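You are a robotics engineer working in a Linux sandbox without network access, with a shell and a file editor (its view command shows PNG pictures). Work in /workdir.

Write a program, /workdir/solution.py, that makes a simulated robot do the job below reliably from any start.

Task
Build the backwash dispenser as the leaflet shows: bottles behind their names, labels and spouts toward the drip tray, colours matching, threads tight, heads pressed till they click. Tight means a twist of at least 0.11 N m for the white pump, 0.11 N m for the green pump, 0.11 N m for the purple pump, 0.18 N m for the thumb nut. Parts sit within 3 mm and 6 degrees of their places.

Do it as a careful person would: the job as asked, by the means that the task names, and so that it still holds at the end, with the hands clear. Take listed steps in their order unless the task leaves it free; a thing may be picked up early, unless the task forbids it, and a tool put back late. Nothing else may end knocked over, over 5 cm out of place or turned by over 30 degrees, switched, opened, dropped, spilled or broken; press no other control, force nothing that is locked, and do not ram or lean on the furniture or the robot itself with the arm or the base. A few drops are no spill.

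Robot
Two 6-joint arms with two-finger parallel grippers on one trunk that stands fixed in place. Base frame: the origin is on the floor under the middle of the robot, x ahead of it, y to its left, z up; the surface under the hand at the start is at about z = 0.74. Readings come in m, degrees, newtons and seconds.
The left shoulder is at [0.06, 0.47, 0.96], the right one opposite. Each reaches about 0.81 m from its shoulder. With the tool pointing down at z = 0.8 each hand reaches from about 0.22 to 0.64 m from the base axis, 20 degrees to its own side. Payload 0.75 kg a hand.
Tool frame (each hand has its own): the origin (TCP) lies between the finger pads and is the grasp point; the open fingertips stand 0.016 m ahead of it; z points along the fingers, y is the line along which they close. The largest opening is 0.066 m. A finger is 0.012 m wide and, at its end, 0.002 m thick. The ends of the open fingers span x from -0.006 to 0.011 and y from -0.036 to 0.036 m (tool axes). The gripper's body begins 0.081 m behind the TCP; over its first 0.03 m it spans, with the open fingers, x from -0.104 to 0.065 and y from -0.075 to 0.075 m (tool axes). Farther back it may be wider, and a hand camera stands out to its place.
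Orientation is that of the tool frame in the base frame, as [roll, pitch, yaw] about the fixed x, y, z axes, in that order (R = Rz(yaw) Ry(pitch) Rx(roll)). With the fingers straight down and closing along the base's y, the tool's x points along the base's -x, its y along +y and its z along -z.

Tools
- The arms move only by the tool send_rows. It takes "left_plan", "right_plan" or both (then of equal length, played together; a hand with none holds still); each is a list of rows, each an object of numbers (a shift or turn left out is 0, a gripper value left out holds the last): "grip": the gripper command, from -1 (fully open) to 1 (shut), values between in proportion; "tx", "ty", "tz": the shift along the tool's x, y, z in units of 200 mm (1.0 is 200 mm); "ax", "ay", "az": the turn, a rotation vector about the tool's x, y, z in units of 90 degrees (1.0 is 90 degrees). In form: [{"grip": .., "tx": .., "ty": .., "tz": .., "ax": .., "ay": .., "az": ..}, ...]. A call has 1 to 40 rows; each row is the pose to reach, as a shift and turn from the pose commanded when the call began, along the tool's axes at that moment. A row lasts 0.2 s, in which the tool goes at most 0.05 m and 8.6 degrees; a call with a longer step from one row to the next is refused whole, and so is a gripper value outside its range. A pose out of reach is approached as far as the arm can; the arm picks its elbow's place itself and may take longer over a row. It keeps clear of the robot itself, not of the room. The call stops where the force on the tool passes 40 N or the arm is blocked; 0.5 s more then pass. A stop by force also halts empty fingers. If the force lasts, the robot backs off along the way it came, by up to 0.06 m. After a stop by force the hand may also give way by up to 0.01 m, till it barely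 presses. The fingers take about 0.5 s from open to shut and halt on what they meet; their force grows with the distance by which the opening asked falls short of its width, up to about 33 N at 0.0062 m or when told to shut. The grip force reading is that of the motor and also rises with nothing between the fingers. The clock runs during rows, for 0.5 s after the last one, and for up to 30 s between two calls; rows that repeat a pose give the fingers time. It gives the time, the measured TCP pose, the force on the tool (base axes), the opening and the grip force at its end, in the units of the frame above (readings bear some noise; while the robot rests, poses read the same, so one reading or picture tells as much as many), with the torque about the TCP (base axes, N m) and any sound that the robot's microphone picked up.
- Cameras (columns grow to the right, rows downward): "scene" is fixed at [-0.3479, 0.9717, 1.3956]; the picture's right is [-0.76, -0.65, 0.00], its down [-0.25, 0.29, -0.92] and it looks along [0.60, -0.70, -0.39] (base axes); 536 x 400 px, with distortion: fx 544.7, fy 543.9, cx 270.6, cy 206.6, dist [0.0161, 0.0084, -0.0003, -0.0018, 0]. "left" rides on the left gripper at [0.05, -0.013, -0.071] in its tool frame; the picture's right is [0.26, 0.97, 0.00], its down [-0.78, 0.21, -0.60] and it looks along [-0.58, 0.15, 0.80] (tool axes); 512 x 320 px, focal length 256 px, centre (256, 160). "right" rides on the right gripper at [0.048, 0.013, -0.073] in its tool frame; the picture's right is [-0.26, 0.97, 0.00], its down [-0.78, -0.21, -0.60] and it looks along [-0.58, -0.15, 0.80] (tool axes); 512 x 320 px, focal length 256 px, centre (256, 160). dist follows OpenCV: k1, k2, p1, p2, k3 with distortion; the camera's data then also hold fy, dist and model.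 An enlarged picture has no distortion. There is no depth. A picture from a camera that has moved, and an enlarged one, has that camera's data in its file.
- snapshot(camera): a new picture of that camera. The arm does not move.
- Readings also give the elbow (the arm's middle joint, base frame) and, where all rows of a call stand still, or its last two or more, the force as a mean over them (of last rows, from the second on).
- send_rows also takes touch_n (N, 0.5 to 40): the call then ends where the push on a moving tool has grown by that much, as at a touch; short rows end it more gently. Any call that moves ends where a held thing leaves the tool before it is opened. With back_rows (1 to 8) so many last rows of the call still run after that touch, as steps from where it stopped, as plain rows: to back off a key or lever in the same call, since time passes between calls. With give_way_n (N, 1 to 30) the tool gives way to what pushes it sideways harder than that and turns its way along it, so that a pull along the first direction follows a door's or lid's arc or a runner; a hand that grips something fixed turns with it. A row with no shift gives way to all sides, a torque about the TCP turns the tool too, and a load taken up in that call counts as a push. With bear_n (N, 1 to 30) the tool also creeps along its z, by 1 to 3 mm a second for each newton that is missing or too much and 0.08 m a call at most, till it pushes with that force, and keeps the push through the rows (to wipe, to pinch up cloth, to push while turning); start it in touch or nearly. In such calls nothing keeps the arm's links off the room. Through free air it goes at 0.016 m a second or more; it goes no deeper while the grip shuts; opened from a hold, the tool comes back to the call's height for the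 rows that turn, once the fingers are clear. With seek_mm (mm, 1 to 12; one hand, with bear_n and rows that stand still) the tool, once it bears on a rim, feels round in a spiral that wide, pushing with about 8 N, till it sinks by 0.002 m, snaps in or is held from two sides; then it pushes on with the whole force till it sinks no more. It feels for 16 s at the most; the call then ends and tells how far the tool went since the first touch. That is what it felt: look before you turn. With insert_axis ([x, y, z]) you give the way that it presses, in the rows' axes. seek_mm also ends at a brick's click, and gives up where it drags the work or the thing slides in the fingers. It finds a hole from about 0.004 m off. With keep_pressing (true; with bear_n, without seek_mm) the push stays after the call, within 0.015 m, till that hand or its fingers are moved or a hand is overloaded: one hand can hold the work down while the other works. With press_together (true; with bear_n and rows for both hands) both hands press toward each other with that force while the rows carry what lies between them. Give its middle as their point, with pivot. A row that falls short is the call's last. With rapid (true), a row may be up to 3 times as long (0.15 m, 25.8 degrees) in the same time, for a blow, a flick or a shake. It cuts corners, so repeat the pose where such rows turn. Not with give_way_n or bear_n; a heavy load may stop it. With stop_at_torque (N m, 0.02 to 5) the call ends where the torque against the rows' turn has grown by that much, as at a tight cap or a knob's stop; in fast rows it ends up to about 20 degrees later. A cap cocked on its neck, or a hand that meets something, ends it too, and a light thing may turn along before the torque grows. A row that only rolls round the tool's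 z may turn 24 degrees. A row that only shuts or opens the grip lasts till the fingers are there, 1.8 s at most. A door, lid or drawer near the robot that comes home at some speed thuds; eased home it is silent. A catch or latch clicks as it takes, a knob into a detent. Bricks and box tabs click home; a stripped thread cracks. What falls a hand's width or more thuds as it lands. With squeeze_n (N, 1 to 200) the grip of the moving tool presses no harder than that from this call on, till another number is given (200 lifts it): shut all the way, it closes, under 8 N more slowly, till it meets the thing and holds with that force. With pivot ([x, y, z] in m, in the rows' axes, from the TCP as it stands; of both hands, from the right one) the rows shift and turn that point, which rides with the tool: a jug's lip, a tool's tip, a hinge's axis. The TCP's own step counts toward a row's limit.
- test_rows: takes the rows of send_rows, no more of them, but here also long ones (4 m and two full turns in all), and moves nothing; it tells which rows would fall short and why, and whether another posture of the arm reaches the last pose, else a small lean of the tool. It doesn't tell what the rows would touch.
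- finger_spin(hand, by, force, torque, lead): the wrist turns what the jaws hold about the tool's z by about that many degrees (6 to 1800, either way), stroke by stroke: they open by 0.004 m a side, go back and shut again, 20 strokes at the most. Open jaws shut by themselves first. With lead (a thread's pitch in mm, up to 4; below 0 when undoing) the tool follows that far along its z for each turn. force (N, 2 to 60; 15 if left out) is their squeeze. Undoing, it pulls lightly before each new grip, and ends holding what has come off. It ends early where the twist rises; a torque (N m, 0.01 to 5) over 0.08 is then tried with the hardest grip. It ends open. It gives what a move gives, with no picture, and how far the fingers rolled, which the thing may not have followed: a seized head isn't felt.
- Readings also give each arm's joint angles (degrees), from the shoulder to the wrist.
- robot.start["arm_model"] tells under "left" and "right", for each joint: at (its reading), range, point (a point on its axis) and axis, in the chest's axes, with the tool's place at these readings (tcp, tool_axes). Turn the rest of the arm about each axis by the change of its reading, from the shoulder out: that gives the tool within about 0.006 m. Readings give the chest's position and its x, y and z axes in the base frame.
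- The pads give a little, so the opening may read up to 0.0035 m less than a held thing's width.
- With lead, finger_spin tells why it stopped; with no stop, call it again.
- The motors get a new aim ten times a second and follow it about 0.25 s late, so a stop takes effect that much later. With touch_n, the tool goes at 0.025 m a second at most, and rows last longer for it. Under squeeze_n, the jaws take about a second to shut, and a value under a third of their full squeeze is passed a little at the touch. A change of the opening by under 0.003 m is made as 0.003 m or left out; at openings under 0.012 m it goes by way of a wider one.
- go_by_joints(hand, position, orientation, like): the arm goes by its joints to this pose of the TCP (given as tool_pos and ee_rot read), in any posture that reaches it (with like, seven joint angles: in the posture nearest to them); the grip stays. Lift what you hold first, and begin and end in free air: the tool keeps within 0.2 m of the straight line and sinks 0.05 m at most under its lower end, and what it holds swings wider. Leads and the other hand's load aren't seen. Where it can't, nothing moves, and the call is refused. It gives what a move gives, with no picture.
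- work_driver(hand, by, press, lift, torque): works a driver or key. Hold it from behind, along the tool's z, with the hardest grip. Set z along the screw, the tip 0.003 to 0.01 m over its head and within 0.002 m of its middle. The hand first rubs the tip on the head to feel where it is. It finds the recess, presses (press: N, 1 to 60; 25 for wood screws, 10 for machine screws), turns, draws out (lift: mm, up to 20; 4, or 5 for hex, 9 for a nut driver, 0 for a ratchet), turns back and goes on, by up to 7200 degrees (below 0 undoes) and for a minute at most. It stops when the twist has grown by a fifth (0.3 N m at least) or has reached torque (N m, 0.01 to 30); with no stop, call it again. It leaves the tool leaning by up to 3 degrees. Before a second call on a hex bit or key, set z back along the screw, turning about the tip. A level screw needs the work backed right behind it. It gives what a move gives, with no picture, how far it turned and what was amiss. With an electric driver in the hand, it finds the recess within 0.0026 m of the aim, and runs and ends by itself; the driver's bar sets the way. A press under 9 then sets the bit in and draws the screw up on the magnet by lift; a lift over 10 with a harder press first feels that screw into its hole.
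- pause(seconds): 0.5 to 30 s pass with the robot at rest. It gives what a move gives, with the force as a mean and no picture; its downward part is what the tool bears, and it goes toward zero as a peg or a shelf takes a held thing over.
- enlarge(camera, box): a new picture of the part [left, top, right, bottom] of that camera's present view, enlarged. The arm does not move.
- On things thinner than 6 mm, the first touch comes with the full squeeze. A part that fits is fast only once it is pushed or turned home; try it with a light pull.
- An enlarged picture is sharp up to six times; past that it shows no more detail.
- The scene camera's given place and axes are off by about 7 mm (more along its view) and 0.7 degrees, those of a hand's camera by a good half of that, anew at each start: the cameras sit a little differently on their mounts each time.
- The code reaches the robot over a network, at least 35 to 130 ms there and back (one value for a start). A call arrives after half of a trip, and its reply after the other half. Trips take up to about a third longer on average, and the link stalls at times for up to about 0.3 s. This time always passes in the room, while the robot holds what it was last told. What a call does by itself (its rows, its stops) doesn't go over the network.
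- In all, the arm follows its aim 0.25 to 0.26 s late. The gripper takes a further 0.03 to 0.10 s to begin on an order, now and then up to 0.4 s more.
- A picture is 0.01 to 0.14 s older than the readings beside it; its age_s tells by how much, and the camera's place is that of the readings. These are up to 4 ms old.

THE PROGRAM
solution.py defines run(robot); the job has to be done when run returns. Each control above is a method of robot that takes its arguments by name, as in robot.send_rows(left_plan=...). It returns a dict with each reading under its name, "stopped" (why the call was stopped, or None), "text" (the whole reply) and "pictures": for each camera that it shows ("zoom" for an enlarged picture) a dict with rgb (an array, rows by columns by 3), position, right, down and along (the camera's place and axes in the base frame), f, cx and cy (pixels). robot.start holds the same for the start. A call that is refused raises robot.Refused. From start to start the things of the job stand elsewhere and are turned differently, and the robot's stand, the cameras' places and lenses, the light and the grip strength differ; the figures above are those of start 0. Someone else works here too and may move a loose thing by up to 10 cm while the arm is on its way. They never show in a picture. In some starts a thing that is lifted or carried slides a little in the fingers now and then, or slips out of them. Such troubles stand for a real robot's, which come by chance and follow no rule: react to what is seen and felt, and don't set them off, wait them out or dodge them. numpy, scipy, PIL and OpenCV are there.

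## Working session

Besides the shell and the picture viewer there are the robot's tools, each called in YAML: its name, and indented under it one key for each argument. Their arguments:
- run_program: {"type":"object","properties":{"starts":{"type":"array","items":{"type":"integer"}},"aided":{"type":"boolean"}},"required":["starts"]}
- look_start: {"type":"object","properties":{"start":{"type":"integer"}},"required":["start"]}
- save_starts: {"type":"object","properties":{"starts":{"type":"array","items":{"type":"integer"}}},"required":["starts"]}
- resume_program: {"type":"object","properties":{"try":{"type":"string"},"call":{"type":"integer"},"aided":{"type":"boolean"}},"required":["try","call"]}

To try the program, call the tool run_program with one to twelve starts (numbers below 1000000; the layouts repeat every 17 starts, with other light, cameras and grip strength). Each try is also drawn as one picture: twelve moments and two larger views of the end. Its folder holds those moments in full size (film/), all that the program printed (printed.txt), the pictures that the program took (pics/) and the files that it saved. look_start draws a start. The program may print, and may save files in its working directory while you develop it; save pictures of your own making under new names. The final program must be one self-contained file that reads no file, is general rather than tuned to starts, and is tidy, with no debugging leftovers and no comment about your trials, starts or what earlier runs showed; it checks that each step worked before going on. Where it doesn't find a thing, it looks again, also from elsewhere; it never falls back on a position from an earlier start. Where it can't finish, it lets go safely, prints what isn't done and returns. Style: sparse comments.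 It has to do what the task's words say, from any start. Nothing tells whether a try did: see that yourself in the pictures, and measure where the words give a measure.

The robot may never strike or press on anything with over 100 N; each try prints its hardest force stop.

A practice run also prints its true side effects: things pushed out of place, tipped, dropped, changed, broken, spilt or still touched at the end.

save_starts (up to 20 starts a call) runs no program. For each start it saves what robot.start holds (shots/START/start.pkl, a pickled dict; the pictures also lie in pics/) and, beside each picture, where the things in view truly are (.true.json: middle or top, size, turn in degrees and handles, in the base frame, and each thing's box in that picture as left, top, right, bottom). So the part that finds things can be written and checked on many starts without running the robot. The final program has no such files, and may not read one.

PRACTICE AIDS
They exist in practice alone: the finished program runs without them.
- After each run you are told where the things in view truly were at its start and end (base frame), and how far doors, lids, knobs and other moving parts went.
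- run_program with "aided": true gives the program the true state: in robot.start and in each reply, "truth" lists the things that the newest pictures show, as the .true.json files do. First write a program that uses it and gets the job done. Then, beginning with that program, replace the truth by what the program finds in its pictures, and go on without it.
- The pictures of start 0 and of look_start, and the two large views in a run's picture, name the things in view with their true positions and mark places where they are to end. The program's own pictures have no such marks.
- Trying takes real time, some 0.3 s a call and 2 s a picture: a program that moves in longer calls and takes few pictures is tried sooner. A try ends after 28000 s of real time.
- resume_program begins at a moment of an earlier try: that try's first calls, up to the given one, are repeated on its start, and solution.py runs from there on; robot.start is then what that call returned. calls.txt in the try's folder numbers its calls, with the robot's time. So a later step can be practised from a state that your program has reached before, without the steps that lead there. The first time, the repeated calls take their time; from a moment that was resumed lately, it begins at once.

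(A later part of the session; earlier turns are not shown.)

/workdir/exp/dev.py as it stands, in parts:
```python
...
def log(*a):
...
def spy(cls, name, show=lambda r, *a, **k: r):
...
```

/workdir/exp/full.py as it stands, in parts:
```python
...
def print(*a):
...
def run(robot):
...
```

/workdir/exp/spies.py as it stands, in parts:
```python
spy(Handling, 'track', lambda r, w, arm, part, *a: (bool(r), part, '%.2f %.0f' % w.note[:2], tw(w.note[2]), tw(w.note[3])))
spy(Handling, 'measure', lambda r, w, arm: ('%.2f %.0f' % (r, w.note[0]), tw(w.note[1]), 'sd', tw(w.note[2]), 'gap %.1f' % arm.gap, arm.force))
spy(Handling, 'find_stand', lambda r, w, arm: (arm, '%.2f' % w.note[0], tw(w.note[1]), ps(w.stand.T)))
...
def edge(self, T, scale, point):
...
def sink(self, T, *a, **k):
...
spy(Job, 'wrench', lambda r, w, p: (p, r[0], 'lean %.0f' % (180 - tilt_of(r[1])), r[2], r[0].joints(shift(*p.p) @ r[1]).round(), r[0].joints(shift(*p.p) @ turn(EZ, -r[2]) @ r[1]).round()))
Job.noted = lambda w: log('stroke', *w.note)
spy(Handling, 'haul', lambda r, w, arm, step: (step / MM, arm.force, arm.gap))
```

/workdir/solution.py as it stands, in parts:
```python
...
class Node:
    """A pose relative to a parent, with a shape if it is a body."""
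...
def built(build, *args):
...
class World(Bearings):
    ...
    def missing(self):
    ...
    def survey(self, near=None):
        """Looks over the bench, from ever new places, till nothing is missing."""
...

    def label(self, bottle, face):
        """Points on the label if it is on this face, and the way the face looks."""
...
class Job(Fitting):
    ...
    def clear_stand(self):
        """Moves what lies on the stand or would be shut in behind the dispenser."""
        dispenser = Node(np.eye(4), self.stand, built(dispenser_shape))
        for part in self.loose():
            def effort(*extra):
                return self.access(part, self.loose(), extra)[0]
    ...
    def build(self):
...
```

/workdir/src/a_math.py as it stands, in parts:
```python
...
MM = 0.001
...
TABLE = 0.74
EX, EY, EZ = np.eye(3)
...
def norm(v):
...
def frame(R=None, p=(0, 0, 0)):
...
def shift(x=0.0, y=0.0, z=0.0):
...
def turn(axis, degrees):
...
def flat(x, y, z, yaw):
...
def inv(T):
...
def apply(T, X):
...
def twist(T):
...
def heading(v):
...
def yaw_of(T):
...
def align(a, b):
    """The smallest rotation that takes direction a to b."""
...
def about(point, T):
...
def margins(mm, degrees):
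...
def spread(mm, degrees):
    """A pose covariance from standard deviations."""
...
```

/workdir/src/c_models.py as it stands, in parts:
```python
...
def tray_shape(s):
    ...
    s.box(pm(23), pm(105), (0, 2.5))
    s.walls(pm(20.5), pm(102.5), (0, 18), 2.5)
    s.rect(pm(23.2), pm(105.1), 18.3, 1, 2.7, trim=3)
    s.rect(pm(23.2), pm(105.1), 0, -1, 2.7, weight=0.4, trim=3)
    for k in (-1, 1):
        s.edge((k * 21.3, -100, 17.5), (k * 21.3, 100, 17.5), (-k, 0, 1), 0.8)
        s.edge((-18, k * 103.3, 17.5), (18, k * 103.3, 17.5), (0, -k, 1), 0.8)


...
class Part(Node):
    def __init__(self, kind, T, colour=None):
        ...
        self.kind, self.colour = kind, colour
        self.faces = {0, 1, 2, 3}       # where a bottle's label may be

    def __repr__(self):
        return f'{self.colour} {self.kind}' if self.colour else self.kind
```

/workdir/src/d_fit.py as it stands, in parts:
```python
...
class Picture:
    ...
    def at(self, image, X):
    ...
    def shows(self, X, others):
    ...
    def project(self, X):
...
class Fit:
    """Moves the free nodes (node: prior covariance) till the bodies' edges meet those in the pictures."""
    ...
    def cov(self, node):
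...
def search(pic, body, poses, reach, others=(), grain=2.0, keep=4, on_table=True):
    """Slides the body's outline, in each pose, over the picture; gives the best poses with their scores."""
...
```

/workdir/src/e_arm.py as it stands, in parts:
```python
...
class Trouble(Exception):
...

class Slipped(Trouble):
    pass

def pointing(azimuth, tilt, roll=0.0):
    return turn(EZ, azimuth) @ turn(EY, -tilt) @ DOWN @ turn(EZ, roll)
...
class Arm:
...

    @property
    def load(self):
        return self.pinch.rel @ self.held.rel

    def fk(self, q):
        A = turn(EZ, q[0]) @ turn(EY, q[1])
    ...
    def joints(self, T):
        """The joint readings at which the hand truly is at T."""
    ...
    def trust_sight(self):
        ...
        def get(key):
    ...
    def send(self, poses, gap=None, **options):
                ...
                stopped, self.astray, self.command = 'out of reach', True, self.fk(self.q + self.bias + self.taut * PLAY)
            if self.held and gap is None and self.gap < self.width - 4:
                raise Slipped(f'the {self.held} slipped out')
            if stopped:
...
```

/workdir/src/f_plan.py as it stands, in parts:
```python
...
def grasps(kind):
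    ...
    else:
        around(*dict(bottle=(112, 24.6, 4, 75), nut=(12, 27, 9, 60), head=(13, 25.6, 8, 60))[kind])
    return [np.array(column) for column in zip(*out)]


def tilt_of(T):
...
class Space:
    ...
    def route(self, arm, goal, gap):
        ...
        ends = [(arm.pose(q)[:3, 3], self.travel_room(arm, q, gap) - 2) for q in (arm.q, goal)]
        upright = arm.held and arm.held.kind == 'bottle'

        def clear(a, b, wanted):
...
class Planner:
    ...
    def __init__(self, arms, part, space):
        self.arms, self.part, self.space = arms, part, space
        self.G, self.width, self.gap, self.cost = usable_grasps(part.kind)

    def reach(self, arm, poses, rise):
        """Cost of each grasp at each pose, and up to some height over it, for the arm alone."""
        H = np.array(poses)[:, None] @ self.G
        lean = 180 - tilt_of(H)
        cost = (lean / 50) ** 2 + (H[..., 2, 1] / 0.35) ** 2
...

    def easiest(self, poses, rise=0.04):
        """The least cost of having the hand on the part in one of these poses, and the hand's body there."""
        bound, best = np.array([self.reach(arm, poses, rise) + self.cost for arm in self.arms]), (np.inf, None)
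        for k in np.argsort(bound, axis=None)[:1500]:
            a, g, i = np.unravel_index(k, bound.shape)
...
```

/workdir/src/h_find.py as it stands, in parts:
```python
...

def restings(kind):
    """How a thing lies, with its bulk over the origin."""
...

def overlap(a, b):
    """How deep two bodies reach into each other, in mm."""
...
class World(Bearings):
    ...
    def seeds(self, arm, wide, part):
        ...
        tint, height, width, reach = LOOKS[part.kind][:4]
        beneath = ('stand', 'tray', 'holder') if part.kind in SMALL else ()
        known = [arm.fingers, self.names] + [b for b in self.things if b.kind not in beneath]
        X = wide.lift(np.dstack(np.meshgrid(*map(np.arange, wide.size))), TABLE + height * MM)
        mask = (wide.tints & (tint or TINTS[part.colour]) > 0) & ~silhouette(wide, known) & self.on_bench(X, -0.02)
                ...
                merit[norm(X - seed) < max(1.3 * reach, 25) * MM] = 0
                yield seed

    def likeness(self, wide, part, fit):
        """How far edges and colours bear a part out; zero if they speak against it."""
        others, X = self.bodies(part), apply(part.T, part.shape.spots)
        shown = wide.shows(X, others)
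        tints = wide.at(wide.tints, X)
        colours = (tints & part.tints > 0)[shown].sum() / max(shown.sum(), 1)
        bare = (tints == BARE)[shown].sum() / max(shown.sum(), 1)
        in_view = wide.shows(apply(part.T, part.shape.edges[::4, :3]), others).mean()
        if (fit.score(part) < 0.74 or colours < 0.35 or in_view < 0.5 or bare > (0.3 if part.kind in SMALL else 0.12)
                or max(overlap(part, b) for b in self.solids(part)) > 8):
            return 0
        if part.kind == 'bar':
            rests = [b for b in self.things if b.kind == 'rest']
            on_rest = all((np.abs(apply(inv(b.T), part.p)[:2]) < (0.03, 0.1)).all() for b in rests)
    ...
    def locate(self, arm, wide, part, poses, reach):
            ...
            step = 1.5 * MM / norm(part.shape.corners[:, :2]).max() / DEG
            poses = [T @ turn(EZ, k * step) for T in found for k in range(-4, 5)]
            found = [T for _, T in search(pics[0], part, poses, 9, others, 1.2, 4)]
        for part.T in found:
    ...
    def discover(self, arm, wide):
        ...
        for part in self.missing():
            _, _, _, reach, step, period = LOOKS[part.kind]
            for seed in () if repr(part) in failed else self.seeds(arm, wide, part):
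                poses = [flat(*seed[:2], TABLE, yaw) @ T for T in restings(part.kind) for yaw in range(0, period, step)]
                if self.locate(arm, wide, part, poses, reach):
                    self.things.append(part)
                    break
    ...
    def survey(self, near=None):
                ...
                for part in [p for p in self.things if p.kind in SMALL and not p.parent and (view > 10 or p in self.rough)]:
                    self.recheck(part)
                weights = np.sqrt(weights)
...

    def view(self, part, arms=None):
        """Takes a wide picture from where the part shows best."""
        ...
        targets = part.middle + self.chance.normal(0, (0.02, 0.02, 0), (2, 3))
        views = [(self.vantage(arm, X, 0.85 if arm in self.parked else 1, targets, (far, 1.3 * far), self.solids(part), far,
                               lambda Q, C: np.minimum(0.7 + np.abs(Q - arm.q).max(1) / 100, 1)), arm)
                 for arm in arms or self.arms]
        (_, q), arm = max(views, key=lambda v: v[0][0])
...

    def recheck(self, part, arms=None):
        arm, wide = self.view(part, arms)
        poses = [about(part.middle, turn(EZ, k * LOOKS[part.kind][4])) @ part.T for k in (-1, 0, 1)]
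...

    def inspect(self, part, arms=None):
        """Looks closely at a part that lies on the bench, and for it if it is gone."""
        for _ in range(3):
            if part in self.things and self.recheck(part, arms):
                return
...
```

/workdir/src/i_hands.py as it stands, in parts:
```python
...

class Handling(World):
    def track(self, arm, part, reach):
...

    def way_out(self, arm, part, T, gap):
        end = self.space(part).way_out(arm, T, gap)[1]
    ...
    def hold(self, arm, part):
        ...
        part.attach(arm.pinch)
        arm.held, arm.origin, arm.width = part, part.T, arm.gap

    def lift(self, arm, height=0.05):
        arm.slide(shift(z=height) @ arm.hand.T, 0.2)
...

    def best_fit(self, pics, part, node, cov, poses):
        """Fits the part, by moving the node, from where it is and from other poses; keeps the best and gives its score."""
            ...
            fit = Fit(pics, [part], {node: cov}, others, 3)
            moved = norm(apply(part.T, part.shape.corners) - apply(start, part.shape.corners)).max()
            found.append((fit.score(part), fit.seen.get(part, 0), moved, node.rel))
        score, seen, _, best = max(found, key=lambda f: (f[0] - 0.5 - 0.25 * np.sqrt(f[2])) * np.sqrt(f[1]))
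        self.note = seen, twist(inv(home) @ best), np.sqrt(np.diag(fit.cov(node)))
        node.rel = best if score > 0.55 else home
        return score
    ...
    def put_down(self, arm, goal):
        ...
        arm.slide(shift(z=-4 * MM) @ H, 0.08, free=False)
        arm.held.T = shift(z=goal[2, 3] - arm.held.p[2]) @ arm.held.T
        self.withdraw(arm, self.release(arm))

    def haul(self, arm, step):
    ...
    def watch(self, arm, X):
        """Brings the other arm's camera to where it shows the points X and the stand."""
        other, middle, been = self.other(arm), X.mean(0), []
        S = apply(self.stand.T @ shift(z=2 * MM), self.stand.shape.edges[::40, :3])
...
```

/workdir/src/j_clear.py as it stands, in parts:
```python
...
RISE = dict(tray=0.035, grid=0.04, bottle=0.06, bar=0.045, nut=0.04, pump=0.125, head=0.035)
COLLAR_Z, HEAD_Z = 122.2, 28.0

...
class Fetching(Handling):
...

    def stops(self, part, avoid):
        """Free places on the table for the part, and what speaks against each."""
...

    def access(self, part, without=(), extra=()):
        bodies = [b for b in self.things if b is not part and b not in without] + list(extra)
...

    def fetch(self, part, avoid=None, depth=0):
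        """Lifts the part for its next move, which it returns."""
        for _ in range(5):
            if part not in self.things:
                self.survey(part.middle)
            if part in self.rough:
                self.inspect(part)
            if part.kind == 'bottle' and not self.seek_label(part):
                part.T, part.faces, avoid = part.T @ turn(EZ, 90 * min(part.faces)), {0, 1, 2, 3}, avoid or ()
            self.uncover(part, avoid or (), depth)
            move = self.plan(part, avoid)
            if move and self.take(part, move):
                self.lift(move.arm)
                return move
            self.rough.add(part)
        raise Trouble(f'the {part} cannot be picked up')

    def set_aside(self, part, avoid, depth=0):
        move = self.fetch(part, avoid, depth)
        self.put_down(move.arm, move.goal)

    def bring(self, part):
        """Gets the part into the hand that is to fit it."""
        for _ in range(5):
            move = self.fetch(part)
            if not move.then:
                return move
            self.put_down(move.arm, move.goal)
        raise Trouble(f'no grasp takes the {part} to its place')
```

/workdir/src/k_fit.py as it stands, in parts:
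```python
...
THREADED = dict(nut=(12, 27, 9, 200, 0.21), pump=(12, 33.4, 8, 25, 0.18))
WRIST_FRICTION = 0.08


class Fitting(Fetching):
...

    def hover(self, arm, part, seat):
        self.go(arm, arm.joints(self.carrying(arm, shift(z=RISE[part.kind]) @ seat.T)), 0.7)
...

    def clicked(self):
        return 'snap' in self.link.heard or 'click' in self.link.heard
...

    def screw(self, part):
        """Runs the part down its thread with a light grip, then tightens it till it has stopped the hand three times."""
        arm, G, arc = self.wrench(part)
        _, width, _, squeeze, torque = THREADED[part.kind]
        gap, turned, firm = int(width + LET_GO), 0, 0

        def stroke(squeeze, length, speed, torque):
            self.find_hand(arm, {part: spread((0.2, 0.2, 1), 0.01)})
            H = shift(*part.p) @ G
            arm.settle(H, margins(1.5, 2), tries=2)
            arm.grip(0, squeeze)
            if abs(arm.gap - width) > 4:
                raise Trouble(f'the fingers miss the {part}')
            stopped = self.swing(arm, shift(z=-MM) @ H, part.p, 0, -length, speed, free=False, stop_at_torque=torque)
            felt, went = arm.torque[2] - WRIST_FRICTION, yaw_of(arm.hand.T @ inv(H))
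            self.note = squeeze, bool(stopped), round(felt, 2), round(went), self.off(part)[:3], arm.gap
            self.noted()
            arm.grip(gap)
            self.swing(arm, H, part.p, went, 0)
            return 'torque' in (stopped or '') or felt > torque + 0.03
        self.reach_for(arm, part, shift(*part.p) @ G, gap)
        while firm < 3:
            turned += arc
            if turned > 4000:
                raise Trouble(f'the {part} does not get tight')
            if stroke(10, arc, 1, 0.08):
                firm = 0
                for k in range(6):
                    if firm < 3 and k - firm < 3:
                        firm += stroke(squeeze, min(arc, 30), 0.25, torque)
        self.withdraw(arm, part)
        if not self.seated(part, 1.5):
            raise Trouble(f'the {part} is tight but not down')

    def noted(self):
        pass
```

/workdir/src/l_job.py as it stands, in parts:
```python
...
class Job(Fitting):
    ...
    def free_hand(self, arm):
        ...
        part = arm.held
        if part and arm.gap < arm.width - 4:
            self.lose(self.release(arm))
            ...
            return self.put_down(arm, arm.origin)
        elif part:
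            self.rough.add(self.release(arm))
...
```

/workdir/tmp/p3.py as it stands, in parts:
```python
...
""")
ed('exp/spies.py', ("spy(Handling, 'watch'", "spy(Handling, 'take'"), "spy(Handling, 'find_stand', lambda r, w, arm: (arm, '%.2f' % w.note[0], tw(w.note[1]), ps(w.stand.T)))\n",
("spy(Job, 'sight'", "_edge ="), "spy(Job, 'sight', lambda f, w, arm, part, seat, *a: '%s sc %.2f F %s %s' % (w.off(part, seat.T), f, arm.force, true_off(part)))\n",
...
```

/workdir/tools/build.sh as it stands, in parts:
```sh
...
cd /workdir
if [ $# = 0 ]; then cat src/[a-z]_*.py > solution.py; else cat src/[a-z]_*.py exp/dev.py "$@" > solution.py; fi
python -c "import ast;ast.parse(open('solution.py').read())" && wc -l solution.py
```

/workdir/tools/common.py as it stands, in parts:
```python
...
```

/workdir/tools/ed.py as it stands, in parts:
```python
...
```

```bash
cd /workdir && cp -r src tmp/src_before31 && cat > tmp/ed31.py <<'E'
from ed import ed
ed('c', '''    s.walls(pm(20.5), pm(102.5), (0, 18), 2.5)
''', '''    s.walls(pm(21), pm(103), (0, 16.5), 2)
''', '''        s.edge((k * 21.3, -100, 17.5), (k * 21.3, 100, 17.5), (-k, 0, 1), 0.8)
        s.edge((-18, k * 103.3, 17.5), (18, k * 103.3, 17.5), (0, -k, 1), 0.8)
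''', '''        s.edge((k * 21, -100, 16.5), (k * 21, 100, 16.5), (-k, 0, 1))
        s.edge((-18, k * 103, 16.5), (18, k * 103, 16.5), (0, -k, 1))
''', '''label may be
''', '''label may be
        self.fallen = False             # whether it may lie any way up, and on other things
''')
ed('e', ('class Slipped', 'def pointing'), '',
'''            if self.held and gap is None and self.gap < self.width - 4:
                raise Slipped(''', '''            if self.held and gap is None and self.empty:
                raise Trouble(''',
'''    def fk(self, q):''', '''    @property
    def empty(self):
        return self.gap < self.width / 2

    def fk(self, q):''')
ed('f', '''    else:
        around(*dict(bottle=(112, 24.6, 4, 75), nut=(12, 27, 9, 60), head=(13, 25.6, 8, 60))[kind])
''', '''    elif kind == 'bottle':
        around(112, 24.6, 4, 75)
    elif kind == 'nut':
        around(12, 27, 9, 60)
        around(9, 27, 11, 150, 6)
    else:
        around(13, 25.6, 8, 60)
        around(6, 21.8, 11, 150, 6)
''',
'''        upright = arm.held and arm.held.kind == 'bottle'
''', '''        upright = arm.held and arm.held.kind == 'bottle' and tilt_of(arm.held.T) < 25
''',
'''        self.G, self.width, self.gap, self.cost = usable_grasps(part.kind)
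''', '''        self.G, self.width, self.gap, self.cost = usable_grasps(part.kind)
        for arm in arms:
            if arm.held is part:
                self.arms, self.G = [arm], inv(arm.load)[None]
                self.width, self.gap, self.cost = np.array([[arm.width], [arm.width + LET_GO], [0]])
''',
'''        H = np.array(poses)[:, None] @ self.G
''', '''        if len(poses) > 40:
            return np.vstack([self.reach(arm, poses[i:i + 40], rise) for i in range(0, len(poses), 40)])
        H = np.array(poses)[:, None] @ self.G
''',
'''    def easiest(self, poses, rise=0.04):
        """The least cost of having the hand on the part in one of these poses, and the hand's body there."""
        bound, best = np.array([self.reach(arm, poses, rise) + self.cost for arm in self.arms]), (np.inf, None)
''', '''    def easiest(self, poses, rise=0.04, extra=0.0):
        """The least cost of having the hand on the part in one of these poses, and the hand's body there."""
        bound = np.array([self.reach(arm, poses, rise) for arm in self.arms]) + self.cost + np.reshape(extra, (-1, 1))
        best = np.inf, None
''')
ed('h', ('def restings', 'def overlap'), '''def grounded(shape, T):
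    return shift(z=-apply(T, shape.corners)[:, 2].min()) @ T


def restings(part):
    """How a thing may lie, with its bulk over the origin."""
    if part.kind == 'pump':
        lying = [(17, 83), (17, 91), (17, 101), (29, 76)] + part.fallen * [(19, 114), (22, 128), (26, 143)]
        return [shift(z=z * MM) @ turn(EY, tilt) @ shift(z=-10 * MM) for z, tilt in lying]
    sides = dict(bottle=[turn(EY, 90)], nut=[turn(EY, tilt) for tilt in (39, 90, 180)],
                 head=[turn(EY, -19), turn(EX, 180)] + [turn(EX, 83 * k) @ turn(EZ, 13 * k) for k in (-1, 1)])
    bulk = shift(z=-part.shape.middle[2])
    return ([shift(z=z * MM) for z in ((14, 0) if part.kind == 'bar' else (0,))]
            + [grounded(part.shape, T @ bulk) for T in part.fallen * sides.get(part.kind, [])])


def looseness(part):
    spin = 0.01 if part.kind in ROUND else 5
    return spread(4, (5, 5, spin)) if part.kind == 'pump' or part.fallen else spread((4, 4, 0.2), (0.1, 0.1, spin))


''',
('''        beneath = ('stand', 'tray', 'holder') if''', '''        X = wide.lift(np.dstack'''),
'''        beneath = ['stand', 'tray', 'holder'] * (part.kind in SMALL)
        if part.fallen and not tint & DARK:
            beneath += ['stand', 'tray', 'grid', 'rest'] + ['bar'] * (part.colour != 'white')
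        known = [arm.fingers] + [self.names] * (not part.fallen) + [b for b in self.things if b.kind not in beneath]
''',
'''                yield seed
''', '''                yield seed
        if part.fallen and wide.inside(wide.project(np.r_[part.p[:2], TABLE])):
            yield np.r_[part.p[:2], TABLE + height * MM]

    def guesses(self, wide, part, seed):
        """Poses in which the part would show at the seed."""
        step, period = LOOKS[part.kind][4:]
        for z in (0, 11, 20, 30, 114) if part.fallen else (0,):
            p = np.r_[wide.lift(wide.project(seed), seed[2] + z * MM)[:2], TABLE + z * MM]
            if not z or min(b.shape.distance(apply(inv(b.T), [p]))[0] for b in self.solids(part)) < part.shape.radius / 2:
                for T in restings(part):
                    yaws = range(0, period, step) if abs(T[2, 2]) > 0.99 else range(0, 360, min(step, 15))
                    yield from (flat(*p, yaw) @ T for yaw in yaws)
''',
'''        if part.kind == 'bar':
            rests''', '''        if part.kind == 'bar' and not part.fallen:
            rests''',
'''            poses = [T @ turn(EZ, k * step) for T in found for k in range(-4, 5)]
''', '''            poses = [about(apply(T, part.shape.middle), turn(EZ, k * step)) @ T for T in found for k in range(-4, 5)]
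''',
('''            _, _, _, reach, step, period = LOOKS''', '''                    self.things.append(part)'''),
'''            for seed in () if repr(part) in failed else self.seeds(arm, wide, part):
                if self.locate(arm, wide, part, list(self.guesses(wide, part, seed)), LOOKS[part.kind][3]):
''',
'''(far, 1.3 * far), self.solids(part), far,
                               lambda Q, C: np.minimum(0.7 + np.abs(Q - arm.q).max(1) / 100, 1)), arm)
                 for arm in arms or self.arms]''', '''far * np.array([1, 1.3, 1.7]),
                               self.solids(part), far, lambda Q, C: np.minimum(0.7 + np.abs(Q - arm.q).max(1) / 100, 1)), arm)
                 for arm in self.arms]''',
'def view(self, part, arms=None)', 'def view(self, part)',
'''def recheck(self, part, arms=None):
        arm, wide = self.view(part, arms)''', '''def recheck(self, part):
        arm, wide = self.view(part)''',
'def inspect(self, part, arms=None)', 'def inspect(self, part)', 'self.recheck(part, arms)', 'self.recheck(part)')
ed('i', ('''class Handling''', '''    def way_out'''), '''def merit(score, fit, part, start):
    """Ranks fits by the edges that they explain, less a little for moving the part."""
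    moved = norm(apply(part.T, part.shape.corners) - apply(start, part.shape.corners)).max()
    return (score - 0.5 - 0.3 * np.sqrt(moved)) * np.sqrt(fit.seen.get(part, 0))


class Handling(World):
    def track(self, arm, part, reach):
        """Measures a part that lies close before the hand."""
        wide, others, home, hand, found = arm.picture(), self.bodies(part), part.T, arm.hand.rel, []
        for part.T in [home] + [T for _, T in search(wide, part, [home], reach, others, 1.2, 3)]:
            for span in (4, 2):
                fit = Fit([wide], [part], {part: looseness(part), arm.hand: spread((1, 1, 2), 0.25)}, others, span,
                          {arm.hand: hand})
            X = apply(part.T, part.shape.spots)
            score = fit.score(part) - np.mean((wide.at(wide.tints, X) == BARE) & wide.shows(X, others))
            found.append((merit(score, fit, part, home), score, part.T, arm.hand.rel))
            arm.hand.rel = hand
        _, score, *best = max(found, key=lambda f: f[0])
        self.note = score, fit.seen.get(part, 0), twist(inv(home) @ best[0]), twist(inv(hand) @ best[1])
        part.T, arm.hand.rel = best if score > 0.55 else (home, hand)
        arm.trust_sight()
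        return score > 0.55

''',
'''arm.origin, arm.width = part, part.T, arm.gap''', '''arm.origin, arm.width = part, None if part.fallen else part.T, arm.gap''',
('''    def lift(self''', '''    def best_fit'''), '''    def lift(self, arm, height):
        """Raises the part; a bottle that lay on its side swings down in the fingers meanwhile."""
        for step in 5 * [0.026] if arm.held.kind == 'bottle' and tilt_of(arm.held.T) > 45 else [height]:
            arm.slide(shift(z=step) @ arm.hand.T, 0.2)
            self.measure(arm)

''',
('''            moved = norm(apply(part.T, part.shape.corners) - apply(start, part.shape.corners)).max()
            found''', '''        node.rel = best if'''), '''            found.append((merit(fit.score(part), fit, part, start), fit.score(part), node.rel))
        _, score, best = max(found, key=lambda f: f[0])
        self.note = fit.seen.get(part, 0), twist(inv(home) @ best), np.sqrt(np.diag(fit.cov(node)))
''',
'''        arm.held.T = shift(z=goal[2, 3] - arm.held.p[2]) @ arm.held.T
        self.withdraw(arm, self.release(arm))
''', '''        part = self.release(arm)
        part.T, part.fallen = shift(z=goal[2, 3] - part.p[2]) @ part.T, part.kind != 'pump' and tilt_of(goal) > 45
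        if tilt_of(goal) < 45:
            part.T = flat(*part.p, yaw_of(part.T))
        self.withdraw(arm, part)
''',
'''other, middle, been = self.other(arm), X.mean(0), []''', '''other, middle, been = self.other(arm), X.mean(0), [self.other(arm).camera.p]''')
ed('j', '122.2, 28.0', '122.2, 29.0',
('''    def stops(''', '''    def access'''), '''    def stops(self, part, avoid, sideways=False):
        """Free places on the table for the part, and what speaks against each."""
        space, lyings = Space([b for b in self.things if b is not part] + list(avoid), self.bounds), [np.eye(4)]
        if sideways or part.kind == 'pump':
            axis, tilt = part.T[:3, 2], 86 if part.kind == 'pump' else 102
            lyings = [align(axis, apply(turn(EZ, way) @ turn(EY, tilt), EZ)) @ frame(part.T) @ shift(z=-10 * MM)
                      for way in ([heading(axis)] if abs(axis[2]) < 0.7 else range(0, 360, 45))]
        poses, costs = [], []
        for x, y in itertools.product(np.arange(-0.22, 0, 0.035), np.sinh(np.arange(-7, 8) * 0.25) * 0.16):
            for yaw in range(0, 360, 30):
                T = self.bench @ flat(x, y, 0, yaw) @ grounded(part.shape, lyings[self.chance.integers(len(lyings))])
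                C = apply(T, part.shape.corners)
                base = C[part.shape.corners[:, 2] >= 0]
                if self.on_bench(base, 0.015).all() and C[:, 0].min() > 0.21:
                    room = space.room(part.shape, T, 0.05)[0]
                    if room > 12:
                        poses.append(T)
                        costs.append(((50 - room) / 30) ** 2 + (not self.on_bench(base, 0.045).all()))
        if not poses:
            raise Trouble(f'there is no room to put the {part} down')
        return poses, np.array(costs)

    def plan(self, part, avoid=None):
        """The next move for a part; with bodies to avoid, it is one to a place on the table."""
        planner, goals, rise = Planner(self.arms, part, self.space(part)), self.goals(part), RISE[part.kind]
        toppled = part.kind != 'pump' and tilt_of(part.T) > 25
        move = planner.direct(part.T, goals, rise) if avoid is None and not toppled else None
        if not move or move.cost > 5:
            stops, costs = self.stops(part, avoid or ())
            move = planner.relay(part.T, stops, costs, goals, rise, move.cost - 2.5 if move else np.inf) or move
            if toppled and not move and part.kind in SMALL:
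                move = planner.relay(part.T, *self.stops(part, avoid or (), True), stops[::5], 0.04)
        return move

''',
('''    def fetch(''', None), '''    def fetch(self, part, avoid=None, depth=0):
        """Lifts the part for its next move, which it returns."""
        for _ in range(5):
            if part not in self.things or part in self.rough or part.fallen:
                self.inspect(part)
            if part.kind == 'bottle' and tilt_of(part.T) < 25 and not self.seek_label(part):
                part.T, part.faces, avoid = part.T @ turn(EZ, 90 * min(part.faces)), {0, 1, 2, 3}, avoid or ()
            self.uncover(part, avoid or (), depth)
            move = self.plan(part, avoid)
            if move and self.take(part, move):
                self.lift(move.arm, max(self.depth_in_seat(part), 0.05))
                return move
            self.rough.add(part)
        raise Trouble(f'the {part} cannot be picked up')

    def depth_in_seat(self, part):
        """How far the part has to rise to be clear of its seat."""
        d = part.p - self.place(part)[:3, 3]
        return max(RISE[part.kind] - d[2], 0) if norm(d[:2]) < 0.03 else 0

    def lay_down(self, arm, goal, avoid=()):
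        """Puts the held part down at the goal, or elsewhere if the way it is held does not suit that."""
        planner = Planner(self.arms, arm.held, self.space(arm.held))
        if goal is None or planner.easiest([goal])[0] > 25:
            stops, costs = self.stops(arm.held, avoid)
            hand = planner.easiest(stops, extra=costs)[1]
            goal = hand.T @ arm.load if hand else goal
        if goal is None:
            raise Trouble(f'the {arm.held} cannot be put down')
        self.put_down(arm, goal)

    def set_aside(self, part, avoid, depth=0):
        move = self.fetch(part, avoid, depth)
        self.lay_down(move.arm, move.goal, avoid)

    def bring(self, part):
        """Gets the part into the hand that is to fit it."""
        for _ in range(6):
            move = self.fetch(part)
            if not move.then:
                return move
            self.lay_down(move.arm, move.goal)
        raise Trouble(f'no grasp takes the {part} to its place')
''')
ed('k', 'WRIST_FRICTION = 0.08\n', '',
('''    def hover(''', '''    def clicked'''), '''    def over(self, arm, seat, height):
        return self.carrying(arm, shift(z=height * MM) @ seat.T)

    def oversee(self, arm, part, seat):
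        """Measures a part at its seat with the other camera in a new place; tells whether it showed."""
        for _ in range(2):
            self.watch(arm, np.vstack([apply(T, part.shape.corners * (1.2, 1.1, 1)) for T in (part.T, shift(z=0.02) @ seat.T)]))
            if self.sight(arm, part, seat) > 0.6:
                return True
        return False

    def dip(self, arm, pump, seat):
        """Lowers a pump's tube through the bottle's neck."""
        tip = -0.1 * EZ
        for _ in range(5):
            for _ in range(3):
                arm.settle(self.over(arm, seat, 122), margins((1.5, 1.5, 4), 2), apply(arm.load, tip), 2)
                self.sight(arm, pump, seat)
                if norm(apply(inv(seat.T) @ pump.T, tip)[:2]) < 3 * MM:
                    break
            arm.slide(self.over(arm, seat, 96), 0.1, free=False)
            self.sight(arm, pump, seat)
            if self.off(pump, seat.T)[2] < 106 and norm(apply(inv(seat.T) @ pump.T, tip)[:2]) < 9 * MM:
                arm.slide(self.over(arm, seat, 55), 0.15)
                return self.sight(arm, pump, seat)
            arm.slide(shift(z=0.025) @ arm.hand.T, 0.15)
        raise Trouble(f'the tube of the {pump} does not go in')

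    def enter(self, arm, part, seat):
        """Lowers the held part past the rim of its seat."""
        entry, inside, degrees = ENTRY[part.kind]
        scale = margins((0.7, 0.7, 2), degrees)
        for attempt in range(6):
            arm.slide(self.over(arm, seat, entry + 9), 0.12)
            self.sight(arm, part, seat)
            H, point = self.over(arm, seat, 0), arm.load[:3, 3]
            for radius in (1.6, 2.2 + 0.3 * attempt):
                if not arm.sink(H, scale, point) and self.off(part, seat.T)[2] > (inside if part.kind in SMALL else 2):
                    arm.wiggle(H, point, 3, radius, 0.4)
            if self.sight(arm, part, seat) > 0.55 and self.off(part, seat.T)[2] < inside:
                return
            arm.slide(self.over(arm, seat, entry + 16), 0.12)
            if attempt % 2:
                self.oversee(arm, part, seat)
        raise Trouble(f'the {part} does not go in')

    def lodged(self, part):
        return self.seated(part, ENTRY[part.kind][1] if part.kind in SMALL else 2)

    def examine(self, part):
        """Looks afresh whether a part that is near its seat lies in it."""
        part.attach(None)
        arm, _ = self.view(part)
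        goal = min(self.goals(part), key=lambda T: abs(self.off(part, T)[5]))
        part.fallen = not (self.find_stand(arm) and self.oversee(arm, part, self.seat(part, goal)) and self.lodged(part))
        part.attach(None if part.fallen else self.stand)
        return not part.fallen

    def install(self, part):
        if part.fallen and self.depth_in_seat(part) and part in self.things and self.examine(part):
            return
        move = self.bring(part)
        arm, seat = move.arm, self.seat(part, move.goal)
        self.go(arm, arm.joints(self.over(arm, seat, RISE[part.kind] / MM)), 0.7)
        self.measure(arm)
        if not self.oversee(arm, part, seat):
            raise Trouble(f'the {part} does not show in the fingers')
        if part.kind == 'pump':
            self.dip(arm, part, seat)
        self.link.heard = ''
        self.enter(arm, part, seat)
        if part.kind in THREADED:
            H = arm.hand.T
            self.swing(arm, shift(z=-2 * MM) @ H, part.p, 0, self.arc(arm, H, part, self.space(part, arm=arm), 4)[0], free=False)
        if part.kind == 'head':
            self.press(arm, self.carrying(arm, seat.T), arm.load[:3, 3], (16, 24))
        arm.relax()
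        self.withdraw(arm, self.release(arm, self.stand))
        part.fallen = False
        if not (self.sight(arm, part, seat) > 0.6 and self.lodged(part)) and not self.examine(part):
            raise Trouble(f'the {part} does not sit right')

''',
('''    def screw(''', None), '''    def screw(self, part):
        """Runs the part down its thread with a light grip, then tightens it with a firm one."""
        arm, G, arc = self.wrench(part)
        _, width, _, squeeze, torque = THREADED[part.kind]
        gap, turned, firm = int(width + LET_GO), 0, 0

        def stroke(squeeze, length, speed, **options):
            self.find_hand(arm, {part: spread((0.2, 0.2, 1), 0.01)})
            H = shift(*part.p) @ G
            arm.settle(H, margins(1.5, 2), tries=2)
            arm.grip(0, squeeze)
            if abs(arm.gap - width) > 4:
                raise Trouble(f'the fingers miss the {part}')
            stopped = self.swing(arm, shift(z=-MM) @ H, part.p, 0, -min(length, arc), speed, free=False, **options)
            went = yaw_of(arm.hand.T @ inv(H))
            arm.grip(gap)
            self.swing(arm, H, part.p, went, 0)
            return 'torque' in (stopped or '')
        self.reach_for(arm, part, shift(*part.p) @ G, gap)
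        while firm < 2:
            turned += arc
            if turned > 4000:
                raise Trouble(f'the {part} does not get tight')
            if stroke(10, arc, 1, stop_at_torque=0.08):
                firm = 0
                for k in range(5):
                    if firm < 2 and k - firm < 3:
                        firm += stroke(squeeze, 30, 0.25, stop_at_torque=torque)
        # A stop jolts the part backward, so the last stroke runs on till the fingers slide.
        stroke(squeeze, 25, 0.25)
        self.withdraw(arm, part)
        if not self.seated(part, 1.5):
            self.oversee(arm, part, self.seat(part, self.place(part)))
        if not self.seated(part):
            raise Trouble(f'the {part} is tight but not down')
''')
ed('l', ('''        if part and arm.gap < arm.width - 4''', '''        elif part:'''), '''        if part and part.kind != 'holder' and arm.empty:
            self.release(arm).fallen = True
            if self.depth_in_seat(part):
                part.T = shift(z=(self.place(part) - part.T)[2, 3] + 6 * MM * (part.kind in SMALL)) @ part.T
            else:
                self.lose(part)
        elif part and part.kind != 'holder':
            self.lift(arm, self.depth_in_seat(part) + 0.005)
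            return self.lay_down(arm, arm.origin)
''')
ed('exp/spies.py', "lambda r, w, arm: ('%.2f %.0f'", "lambda r, w, arm, *a: ('%.2f %.0f'",
"Job.noted = lambda w: log('stroke', *w.note)\n",
"""_swing = Job.swing
def swing(w, arm, H, axis, start, end, *a, **k):
    r = _swing(w, arm, H, axis, start, end, *a, **k)
    if end < start: log('stroke', end, k.get('stop_at_torque'), bool(r), 'tz %.2f went %.0f' % (arm.torque[2], yaw_of(arm.hand.T @ inv(H))), (apply(inv(w.stand.T), axis) / MM).round(1), arm.gap)
    return r
Job.swing = swing
spy(Job, 'examine', lambda r, w, p: (r, p))
""")
E
PYTHONPATH=tools python tmp/ed31.py && tools/build.sh exp/spies.py exp/full.py && cat tools/dry.sh tmp/m25.py
```

```text
2717 solution.py
cd /workdir; export OMP_NUM_THREADS=1 OPENBLAS_NUM_THREADS=1
(python tmp/m25.py 0 2 4 6 8 10 12 14 16 > tmp/o1.txt 2>&1 & python tmp/m25.py 1 3 5 7 9 11 13 15 > tmp/o2.txt 2>&1; wait); sort -n tmp/o1.txt tmp/o2.txt
import sys,traceback; sys.path.insert(0,'tools')
src=open('tmp/m23.py').read().replace("load(*'abcdefghij')","load(*'abcdefghijkl')").replace('Dry(Fetching)','Dry(Job)').replace('a,g,gap)','a,g)')
exec(src[:src.index("if __name__")])
def draw_stand(s,goal):
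    s.s+=' TOW%.0f/%.0f'%((s.stand.p-goal.p)[0]/MM,yaw_of(inv(s.stand.T)@goal.T))
    for a in s.arms:
        post=np.array([ROW,a.side*POST,0])*MM; step=apply(goal.T,post)-apply(s.stand.T,post)
        if s.post_grasp(a,step) is None: s.s+='!'
    s.stand.T=goal.T
Dry.draw_stand=draw_stand
for n in map(int,sys.argv[1:]):
    w=world(n); t0=time.time(); w.s='%.3f %.3f'%tuple(w.stand.p[:2])
    for name,step,*a in list(w.agenda())[1:]:
        try:
            if step==w.install:
                try: w.bring(*a)
                finally: a[0].T=w.place(*a); a[0].attach(w.stand)
            elif step==w.screw: r=w.wrench(*a); w.s+=' <%s%d>'%(r[0].name[0],r[2])
            elif step in (w.tow,w.clear_stand): step(*a)
        except Trouble as e: w.s+=' [%s]'%e
    w.return_holder()
    print(n,w.s,'%.0fs'%(time.time()-t0),flush=True)
```

```bash
cd /workdir && cat > tmp/ed31b.py <<'E'
from ed import ed
ed('h', '''    def label(self, bottle, face):''', '''    def regain(self):
        for part in self.missing():
            self.survey(part.middle)

    def label(self, bottle, face):''')
ed('j', '''            if part not in self.things or part in self.rough or part.fallen:
''', '''            self.regain()
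            if part in self.rough or part.fallen:
''')
ed('l', '''        dispenser = Node(np.eye(4), self.stand, built(dispenser_shape))
''', '''        dispenser = Node(np.eye(4), self.stand, built(dispenser_shape))
        self.regain()
''')
ed('tools/build.sh', 'then cat src/[a-z]_*.py > solution.py', "then cat src/[a-z]_*.py | grep -v 'self.note = ' > solution.py")
E
PYTHONPATH=tools python tmp/ed31b.py && cat tmp/m23.py | head -40; time tools/dry.sh | cut -c1-420
```

```text
import sys,traceback; sys.path.insert(0,'tools')
from common import *; load(*'abcdefghij'); exec(open('tools/data.py').read())
class Dry(Fetching):
    s=''
    def take(s,p,m): s.s+=int(m.cost>4.5 or p.kind in('bar','pump'))*(' %s%s:%s%.0f'%(p.kind[:2],(p.colour or ' ')[0].strip(),m.arm.name[0].upper(),m.cost)); s.p=p; return True
    def lift(s,a): pass
    def inspect(s,p): s.rough.discard(p)
    def seek_label(s,p): return True
    def put_down(s,a,g): s.p.T=g; s.s+='>'
    def drag(s,h,goal):
        s.s+=' DRAG%.0f'%((goal[1,3]-h.p[1])/MM)
        for _ in range(3):
            pl=Planner(s.arms,h,s.space(h)); m=next(filter(None,(pl.along(h.T,[between(h.T,goal,k*j) for k in (1,.75,.5,.25)]) for j in (1,.7,.4))),None)
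            s.s+='(%s)'%(m and '%.0f'%m.cost)
            if not m or norm(m.goal[:3,3]-goal[:3,3])<.001: break
            h.T=m.goal
        h.T=goal
def world(n):
    w,_=replay_calibration(n,Dry); T=list(log_of(SURVEYS[n])['truth'].values())
    w.things=[Part(k,P,c) for k,c,P in pickle.load(open('tmp/things%d.pkl'%n,'rb'))]; w.stand=w.things[0]; w.floor=TABLE
    w.things=[b for b in w.things if b.kind not in('bottle','nut')]+[Part(kind_of(t['name']),true_pose(t),colour_of(t['name'])) for t in T if kind_of(t['name']) in('bottle','nut') and abs(t['centre'][1])<.68]
    if n==9: w.things[1].T=w.stand.T@shift(.17)
    w.parts=w.things[2:]
    bar=w.all('bar')[0]; bar.rel[2,3]=TABLE+.014; w.things.append(Part('rest',flat(*bar.p[:2],TABLE,yaw_of(bar.T))))
    w.bounds=min(w.stand.p[1]-.55,min(apply(p.T,p.shape.corners)[:,1].min() for p in w.parts)-.13),w.stand.p[1]+.7
    return w
if __name__=='__main__':
  for n in map(int,sys.argv[1:]):
    w=world(n); t0=time.time()
    try: w.clear_stand()
    except Trouble as e: w.s+=' [%s]'%e
    for kind in RISE:
        for p in w.all(kind):
            try: w.bring(p)
            except Trouble as e: w.s+=' [%s]'%e
            p.T=w.place(p); p.attach(w.stand)
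    print(n,w.s,'%.0fs'%(time.time()-t0),flush=True)
                                        ~~~~^^^^
         ~~~~~~~^^^^
    elif step in (w.tow,w.clear_stand): step(*a)
    move = self.fetch(part)
    move = self.fetch(part, avoid, depth)
    move = self.fetch(part, avoid, depth)
    self.lift(move.arm, max(self.depth_in_seat(part), 0.05))
    self.lift(move.arm, max(self.depth_in_seat(part), 0.05))
    self.set_aside(b, [*avoid, *room], depth + 1)
    self.set_aside(part, [dispenser])
    self.uncover(part, avoid or (), depth)
    try: w.bring(*a)
    ~~~~~~~~~^^^^^^^^^^^^^^^^^^^^^^^^^^^^^^^^^^^^^^^^^^^^^^^
    ~~~~~~~~~^^^^^^^^^^^^^^^^^^^^^^^^^^^^^^^^^^^^^^^^^^^^^^^
    ~~~~~~~~~~~~^^^^^^^^^^^^^^^^^^^^^^^^^^
    ~~~~~~~~~~~~~~^^^^^^^^^^^^^^^^^^^
    ~~~~~~~~~~~~~~^^^^^^^^^^^^^^^^^^^^^^^^^^^^^^^
  File "/workdir/src/j_clear.py", line 150, in fetch
  File "/workdir/src/j_clear.py", line 153, in fetch
  File "/workdir/src/j_clear.py", line 153, in fetch
  File "/workdir/src/j_clear.py", line 175, in set_aside
  File "/workdir/src/j_clear.py", line 175, in set_aside
  File "/workdir/src/j_clear.py", line 181, in bring
  File "/workdir/src/j_clear.py", line 94, in uncover
  File "/workdir/src/l_job.py", line 72, in clear_stand
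  File "/workdir/tmp/m25.py", line 16, in <module>
  File "/workdir/tmp/m25.py", line 19, in <module>
Traceback (most recent call last):
Traceback (most recent call last):
TypeError: Dry.lift() takes 2 positional arguments but 3 were given
TypeError: Dry.lift() takes 2 positional arguments but 3 were given
real	0m5.906s
user	0m10.554s
sys	0m0.355s
```

```bash
cd /workdir && sed -i 's/def lift(s,a): pass/def lift(s,a,h): pass/' tmp/m23.py && time tools/dry.sh | cut -c1-330
```

```text
                                                            ^^^^^^^^^
                                                            ^^^^^^^^^
                                        ~~~~^^^^
         ~~~~~~~^^^^
    elif step in (w.tow,w.clear_stand): step(*a)
    move = self.fetch(part)
    planner = Planner(self.arms, arm.held, self.space(arm.held))
    planner = Planner(self.arms, arm.held, self.space(arm.held))
    self.G, self.width, self.gap, self.cost = usable_grasps(part.kind)
    self.G, self.width, self.gap, self.cost = usable_grasps(part.kind)
    self.lay_down(move.arm, move.goal, avoid)
    self.lay_down(move.arm, move.goal, avoid)
    self.set_aside(b, [*avoid, *room], depth + 1)
    self.set_aside(part, [dispenser])
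    self.uncover(part, avoid or (), depth)
    try: w.bring(*a)
    ~~~~~~~~~~~~^^^^^^^^^^^^^^^^^^^^^^^^^^
    ~~~~~~~~~~~~~^^^^^^^^^^^^^^^^^^^^^^^^^^^^
    ~~~~~~~~~~~~~^^^^^^^^^^^^^^^^^^^^^^^^^^^^
    ~~~~~~~~~~~~~~^^^^^^^^^^^^^^^^^^^
    ~~~~~~~~~~~~~~^^^^^^^^^^^^^^^^^^^^^^^^^^^^^^^
  File "/workdir/src/f_plan.py", line 192, in __init__
  File "/workdir/src/f_plan.py", line 192, in __init__
  File "/workdir/src/j_clear.py", line 150, in fetch
  File "/workdir/src/j_clear.py", line 165, in lay_down
  File "/workdir/src/j_clear.py", line 165, in lay_down
  File "/workdir/src/j_clear.py", line 176, in set_aside
  File "/workdir/src/j_clear.py", line 176, in set_aside
  File "/workdir/src/j_clear.py", line 181, in bring
  File "/workdir/src/j_clear.py", line 94, in uncover
  File "/workdir/src/l_job.py", line 72, in clear_stand
  File "/workdir/tmp/m25.py", line 16, in <module>
  File "/workdir/tmp/m25.py", line 19, in <module>
AttributeError: 'NoneType' object has no attribute 'kind'
AttributeError: 'NoneType' object has no attribute 'kind'
Traceback (most recent call last):
Traceback (most recent call last):
real	0m5.992s
user	0m10.803s
sys	0m0.374s
```

```bash
cd /workdir && python - <<'E'
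s=open('tmp/m23.py').read()
s=s.replace("s.p=p; return True","s.p=p; a=m.arm; s.was=a.hand.rel; a.hand.rel=p.T@m.grasp; a.gap=m.width-1; s.hold(a,p); return True")
s=s.replace("def put_down(s,a,g): s.p.T=g; s.s+='>'","def put_down(s,a,g): s.drop(); s.p.T=g; s.p.fallen=s.p.kind!='pump' and tilt_of(g)>45; s.s+='>'\n    def drop(s):\n        for a in s.arms:\n            if a.held: a.held.attach(None); a.held=None; a.hand.rel=s.was")
open('tmp/m23.py','w').write(s)
s=open('tmp/m25.py').read().replace("finally: a[0].T","finally: w.drop(); a[0].T")
open('tmp/m25.py','w').write(s)
E
sed -i 's/sort -n tmp\/o1.txt tmp\/o2.txt/grep -h "^[0-9]" tmp\/o1.txt tmp\/o2.txt | sort -n; grep -v "^[0-9]" tmp\/o1.txt | tail -5;  grep -v "^[0-9]" tmp\/o2.txt | tail -5/' tools/dry.sh; time tools/dry.sh | cut -c1-330
```

```text
0 0.598 -0.007 pug:R6> tr:R8> bog:L7> TOW40/12 ba:L13> <l130> <r80> pug:R2 <l55> pup:R2 <r70> puw:R3 <l100>>> 54s
1 0.593 0.103 pug:L4> tr:L6 TOW40/6 ba:L3> <l150> <r55> pug:L2 <l110> DRAG-219(3)(2) pup:R10> pup:L2 <l50> puw:R2> puw:L2 <l140>>>> DRAG219(3)(2) 66s
2 0.574 0.024 tr:L7> TOW40/12 ba:L9> <l150> <r100> pug:R2 <l80> DRAG-180(2) pup:R3> pup:R2 <r80> puw:R5 <l120>>>> DRAG180(1) 69s
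3 0.529 -0.031 tr:R5 ba:L6> ba:R5> puw:R2> <l110> <r150> pug:R2 <r80> puw:L2 <l80> pup:R3> pup:R1 <r120>> 64s
4 0.534 -0.030 tr:R5 gr:L5> TOW40/12 ba:L15> <l150> <r150> pug:R3 <r100> puw:R2 <l110> DRAG-137(1) pup:R3 <r130>> DRAG137(1) 51s
5 0.541 0.039 TOW40/6 pug:L9> tr:L5 ba:L4> <l150> <r110> pug:L2 <l110> puw:R4 <l150> pup:R4> pup:R2 <r90>> 29s
6 0.492 -0.033 ba:L4> <l140> <r150> DRAG-120(1) pug:R4 <r100> pup:R2 <r140> puw:R5> puw:L2 <l110> DRAG120(1) 30s
7 0.538 -0.000 tr:R6> TOW40/6 ba:L3 <l150> <r140> pug:L1 <l80> puw:R3 <l130> DRAG-180(4) pup:R2 <r110>> DRAG180(4) 29s
8 0.557 0.077 puw:R4> tr:L6 TOW40/-0 ba:L2> <l150> <r90> pug:R3 <l110> puw:L2 <l150> DRAG-139(5) pup:R9> pup:R2 <l60>> hep:R5> DRAG139(4) 39s
9 0.550 0.051 tr:L6 TOW40/12 ba:L3> <l150> <r100> pug:R2 <l110> puw:R3> puw:L1 <l150> DRAG-140(1) pup:R2 <r80> heg:R5>> DRAG140(1) 52s
10 0.549 0.050 puw:R3> tr:L5 bop:L5 ba:L5> <l140> <r90> pug:R4 <l80> DRAG-276(13) pup:R2 <r60> puw:L1 <l110>>> DRAG276(13) 39s
11 0.577 -0.073 tr:R6 bow:L5>> TOW40/12 ba:L5 pup:R2>> <l110> <r130> pug:R1 <r90> pup:R2 <r110> DRAG-220(8) puw:R7> puw:R2 <l80>> DRAG220(8) 67s
12 0.588 0.084 tr:L6> TOW40/0 ba:L4> <l150> <r70> pug:R2> pug:L2 <l100> DRAG60(1) pup:R12> pup:L2 <r55> puw:R2> puw:L2 <l130>>> DRAG-60(1) 63s
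13 0.541 0.069 pug:R4> ba:L3> DRAG59(1) puw:R2> DRAG-177(6) nu:R8 <l150> <r80> pug:R4 <l90> pup:R2 <r55> puw:L2 <l130>>>> DRAG118(3) 50s
14 0.575 0.023 tr:R7> TOW40/6 ba:L3> pup:R2> DRAG-258(11) <l150> <r90> pug:R3 <l80> pup:R2 <r80> puw:R4 <l120>>> DRAG258(12) 47s
15 0.532 0.005 pup:R2> tr:L6> TOW40/12 ba:L15> DRAG-120(2) <l150> <r140> pug:R5 <l90> pup:R1 <r110> puw:R6 <l130>> DRAG120(2) 69s
16 0.528 0.013 tr:R7> ba:L5 <l130> <r120>> DRAG-120(3) pug:R5> pug:L2 <l80> pup:R2 <r90> puw:R2> puw:L2 <l110>> DRAG120(2) 42s
real	7m15.046s
user	14m1.767s
sys	0m14.707s
```

```bash
cd /workdir && tools/build.sh exp/spies.py exp/full.py && df -h /workdir | tail -1 && du -sh runs/030_start56 && free -m | head -2; OMP_NUM_THREADS=1 python - <<'E'
import resource,subprocess
subprocess.run('python tmp/m25.py 5'.split(),capture_output=True); print(resource.getrusage(resource.RUSAGE_CHILDREN).ru_maxrss/1024)
E
```

```text
2723 solution.py
/dev/vda        252G  4.0G   78G   5% /
163M	runs/030_start56
               total        used        free      shared  buff/cache   available
Mem:            3984         406        3423          13         396        3578
323.08984375
```

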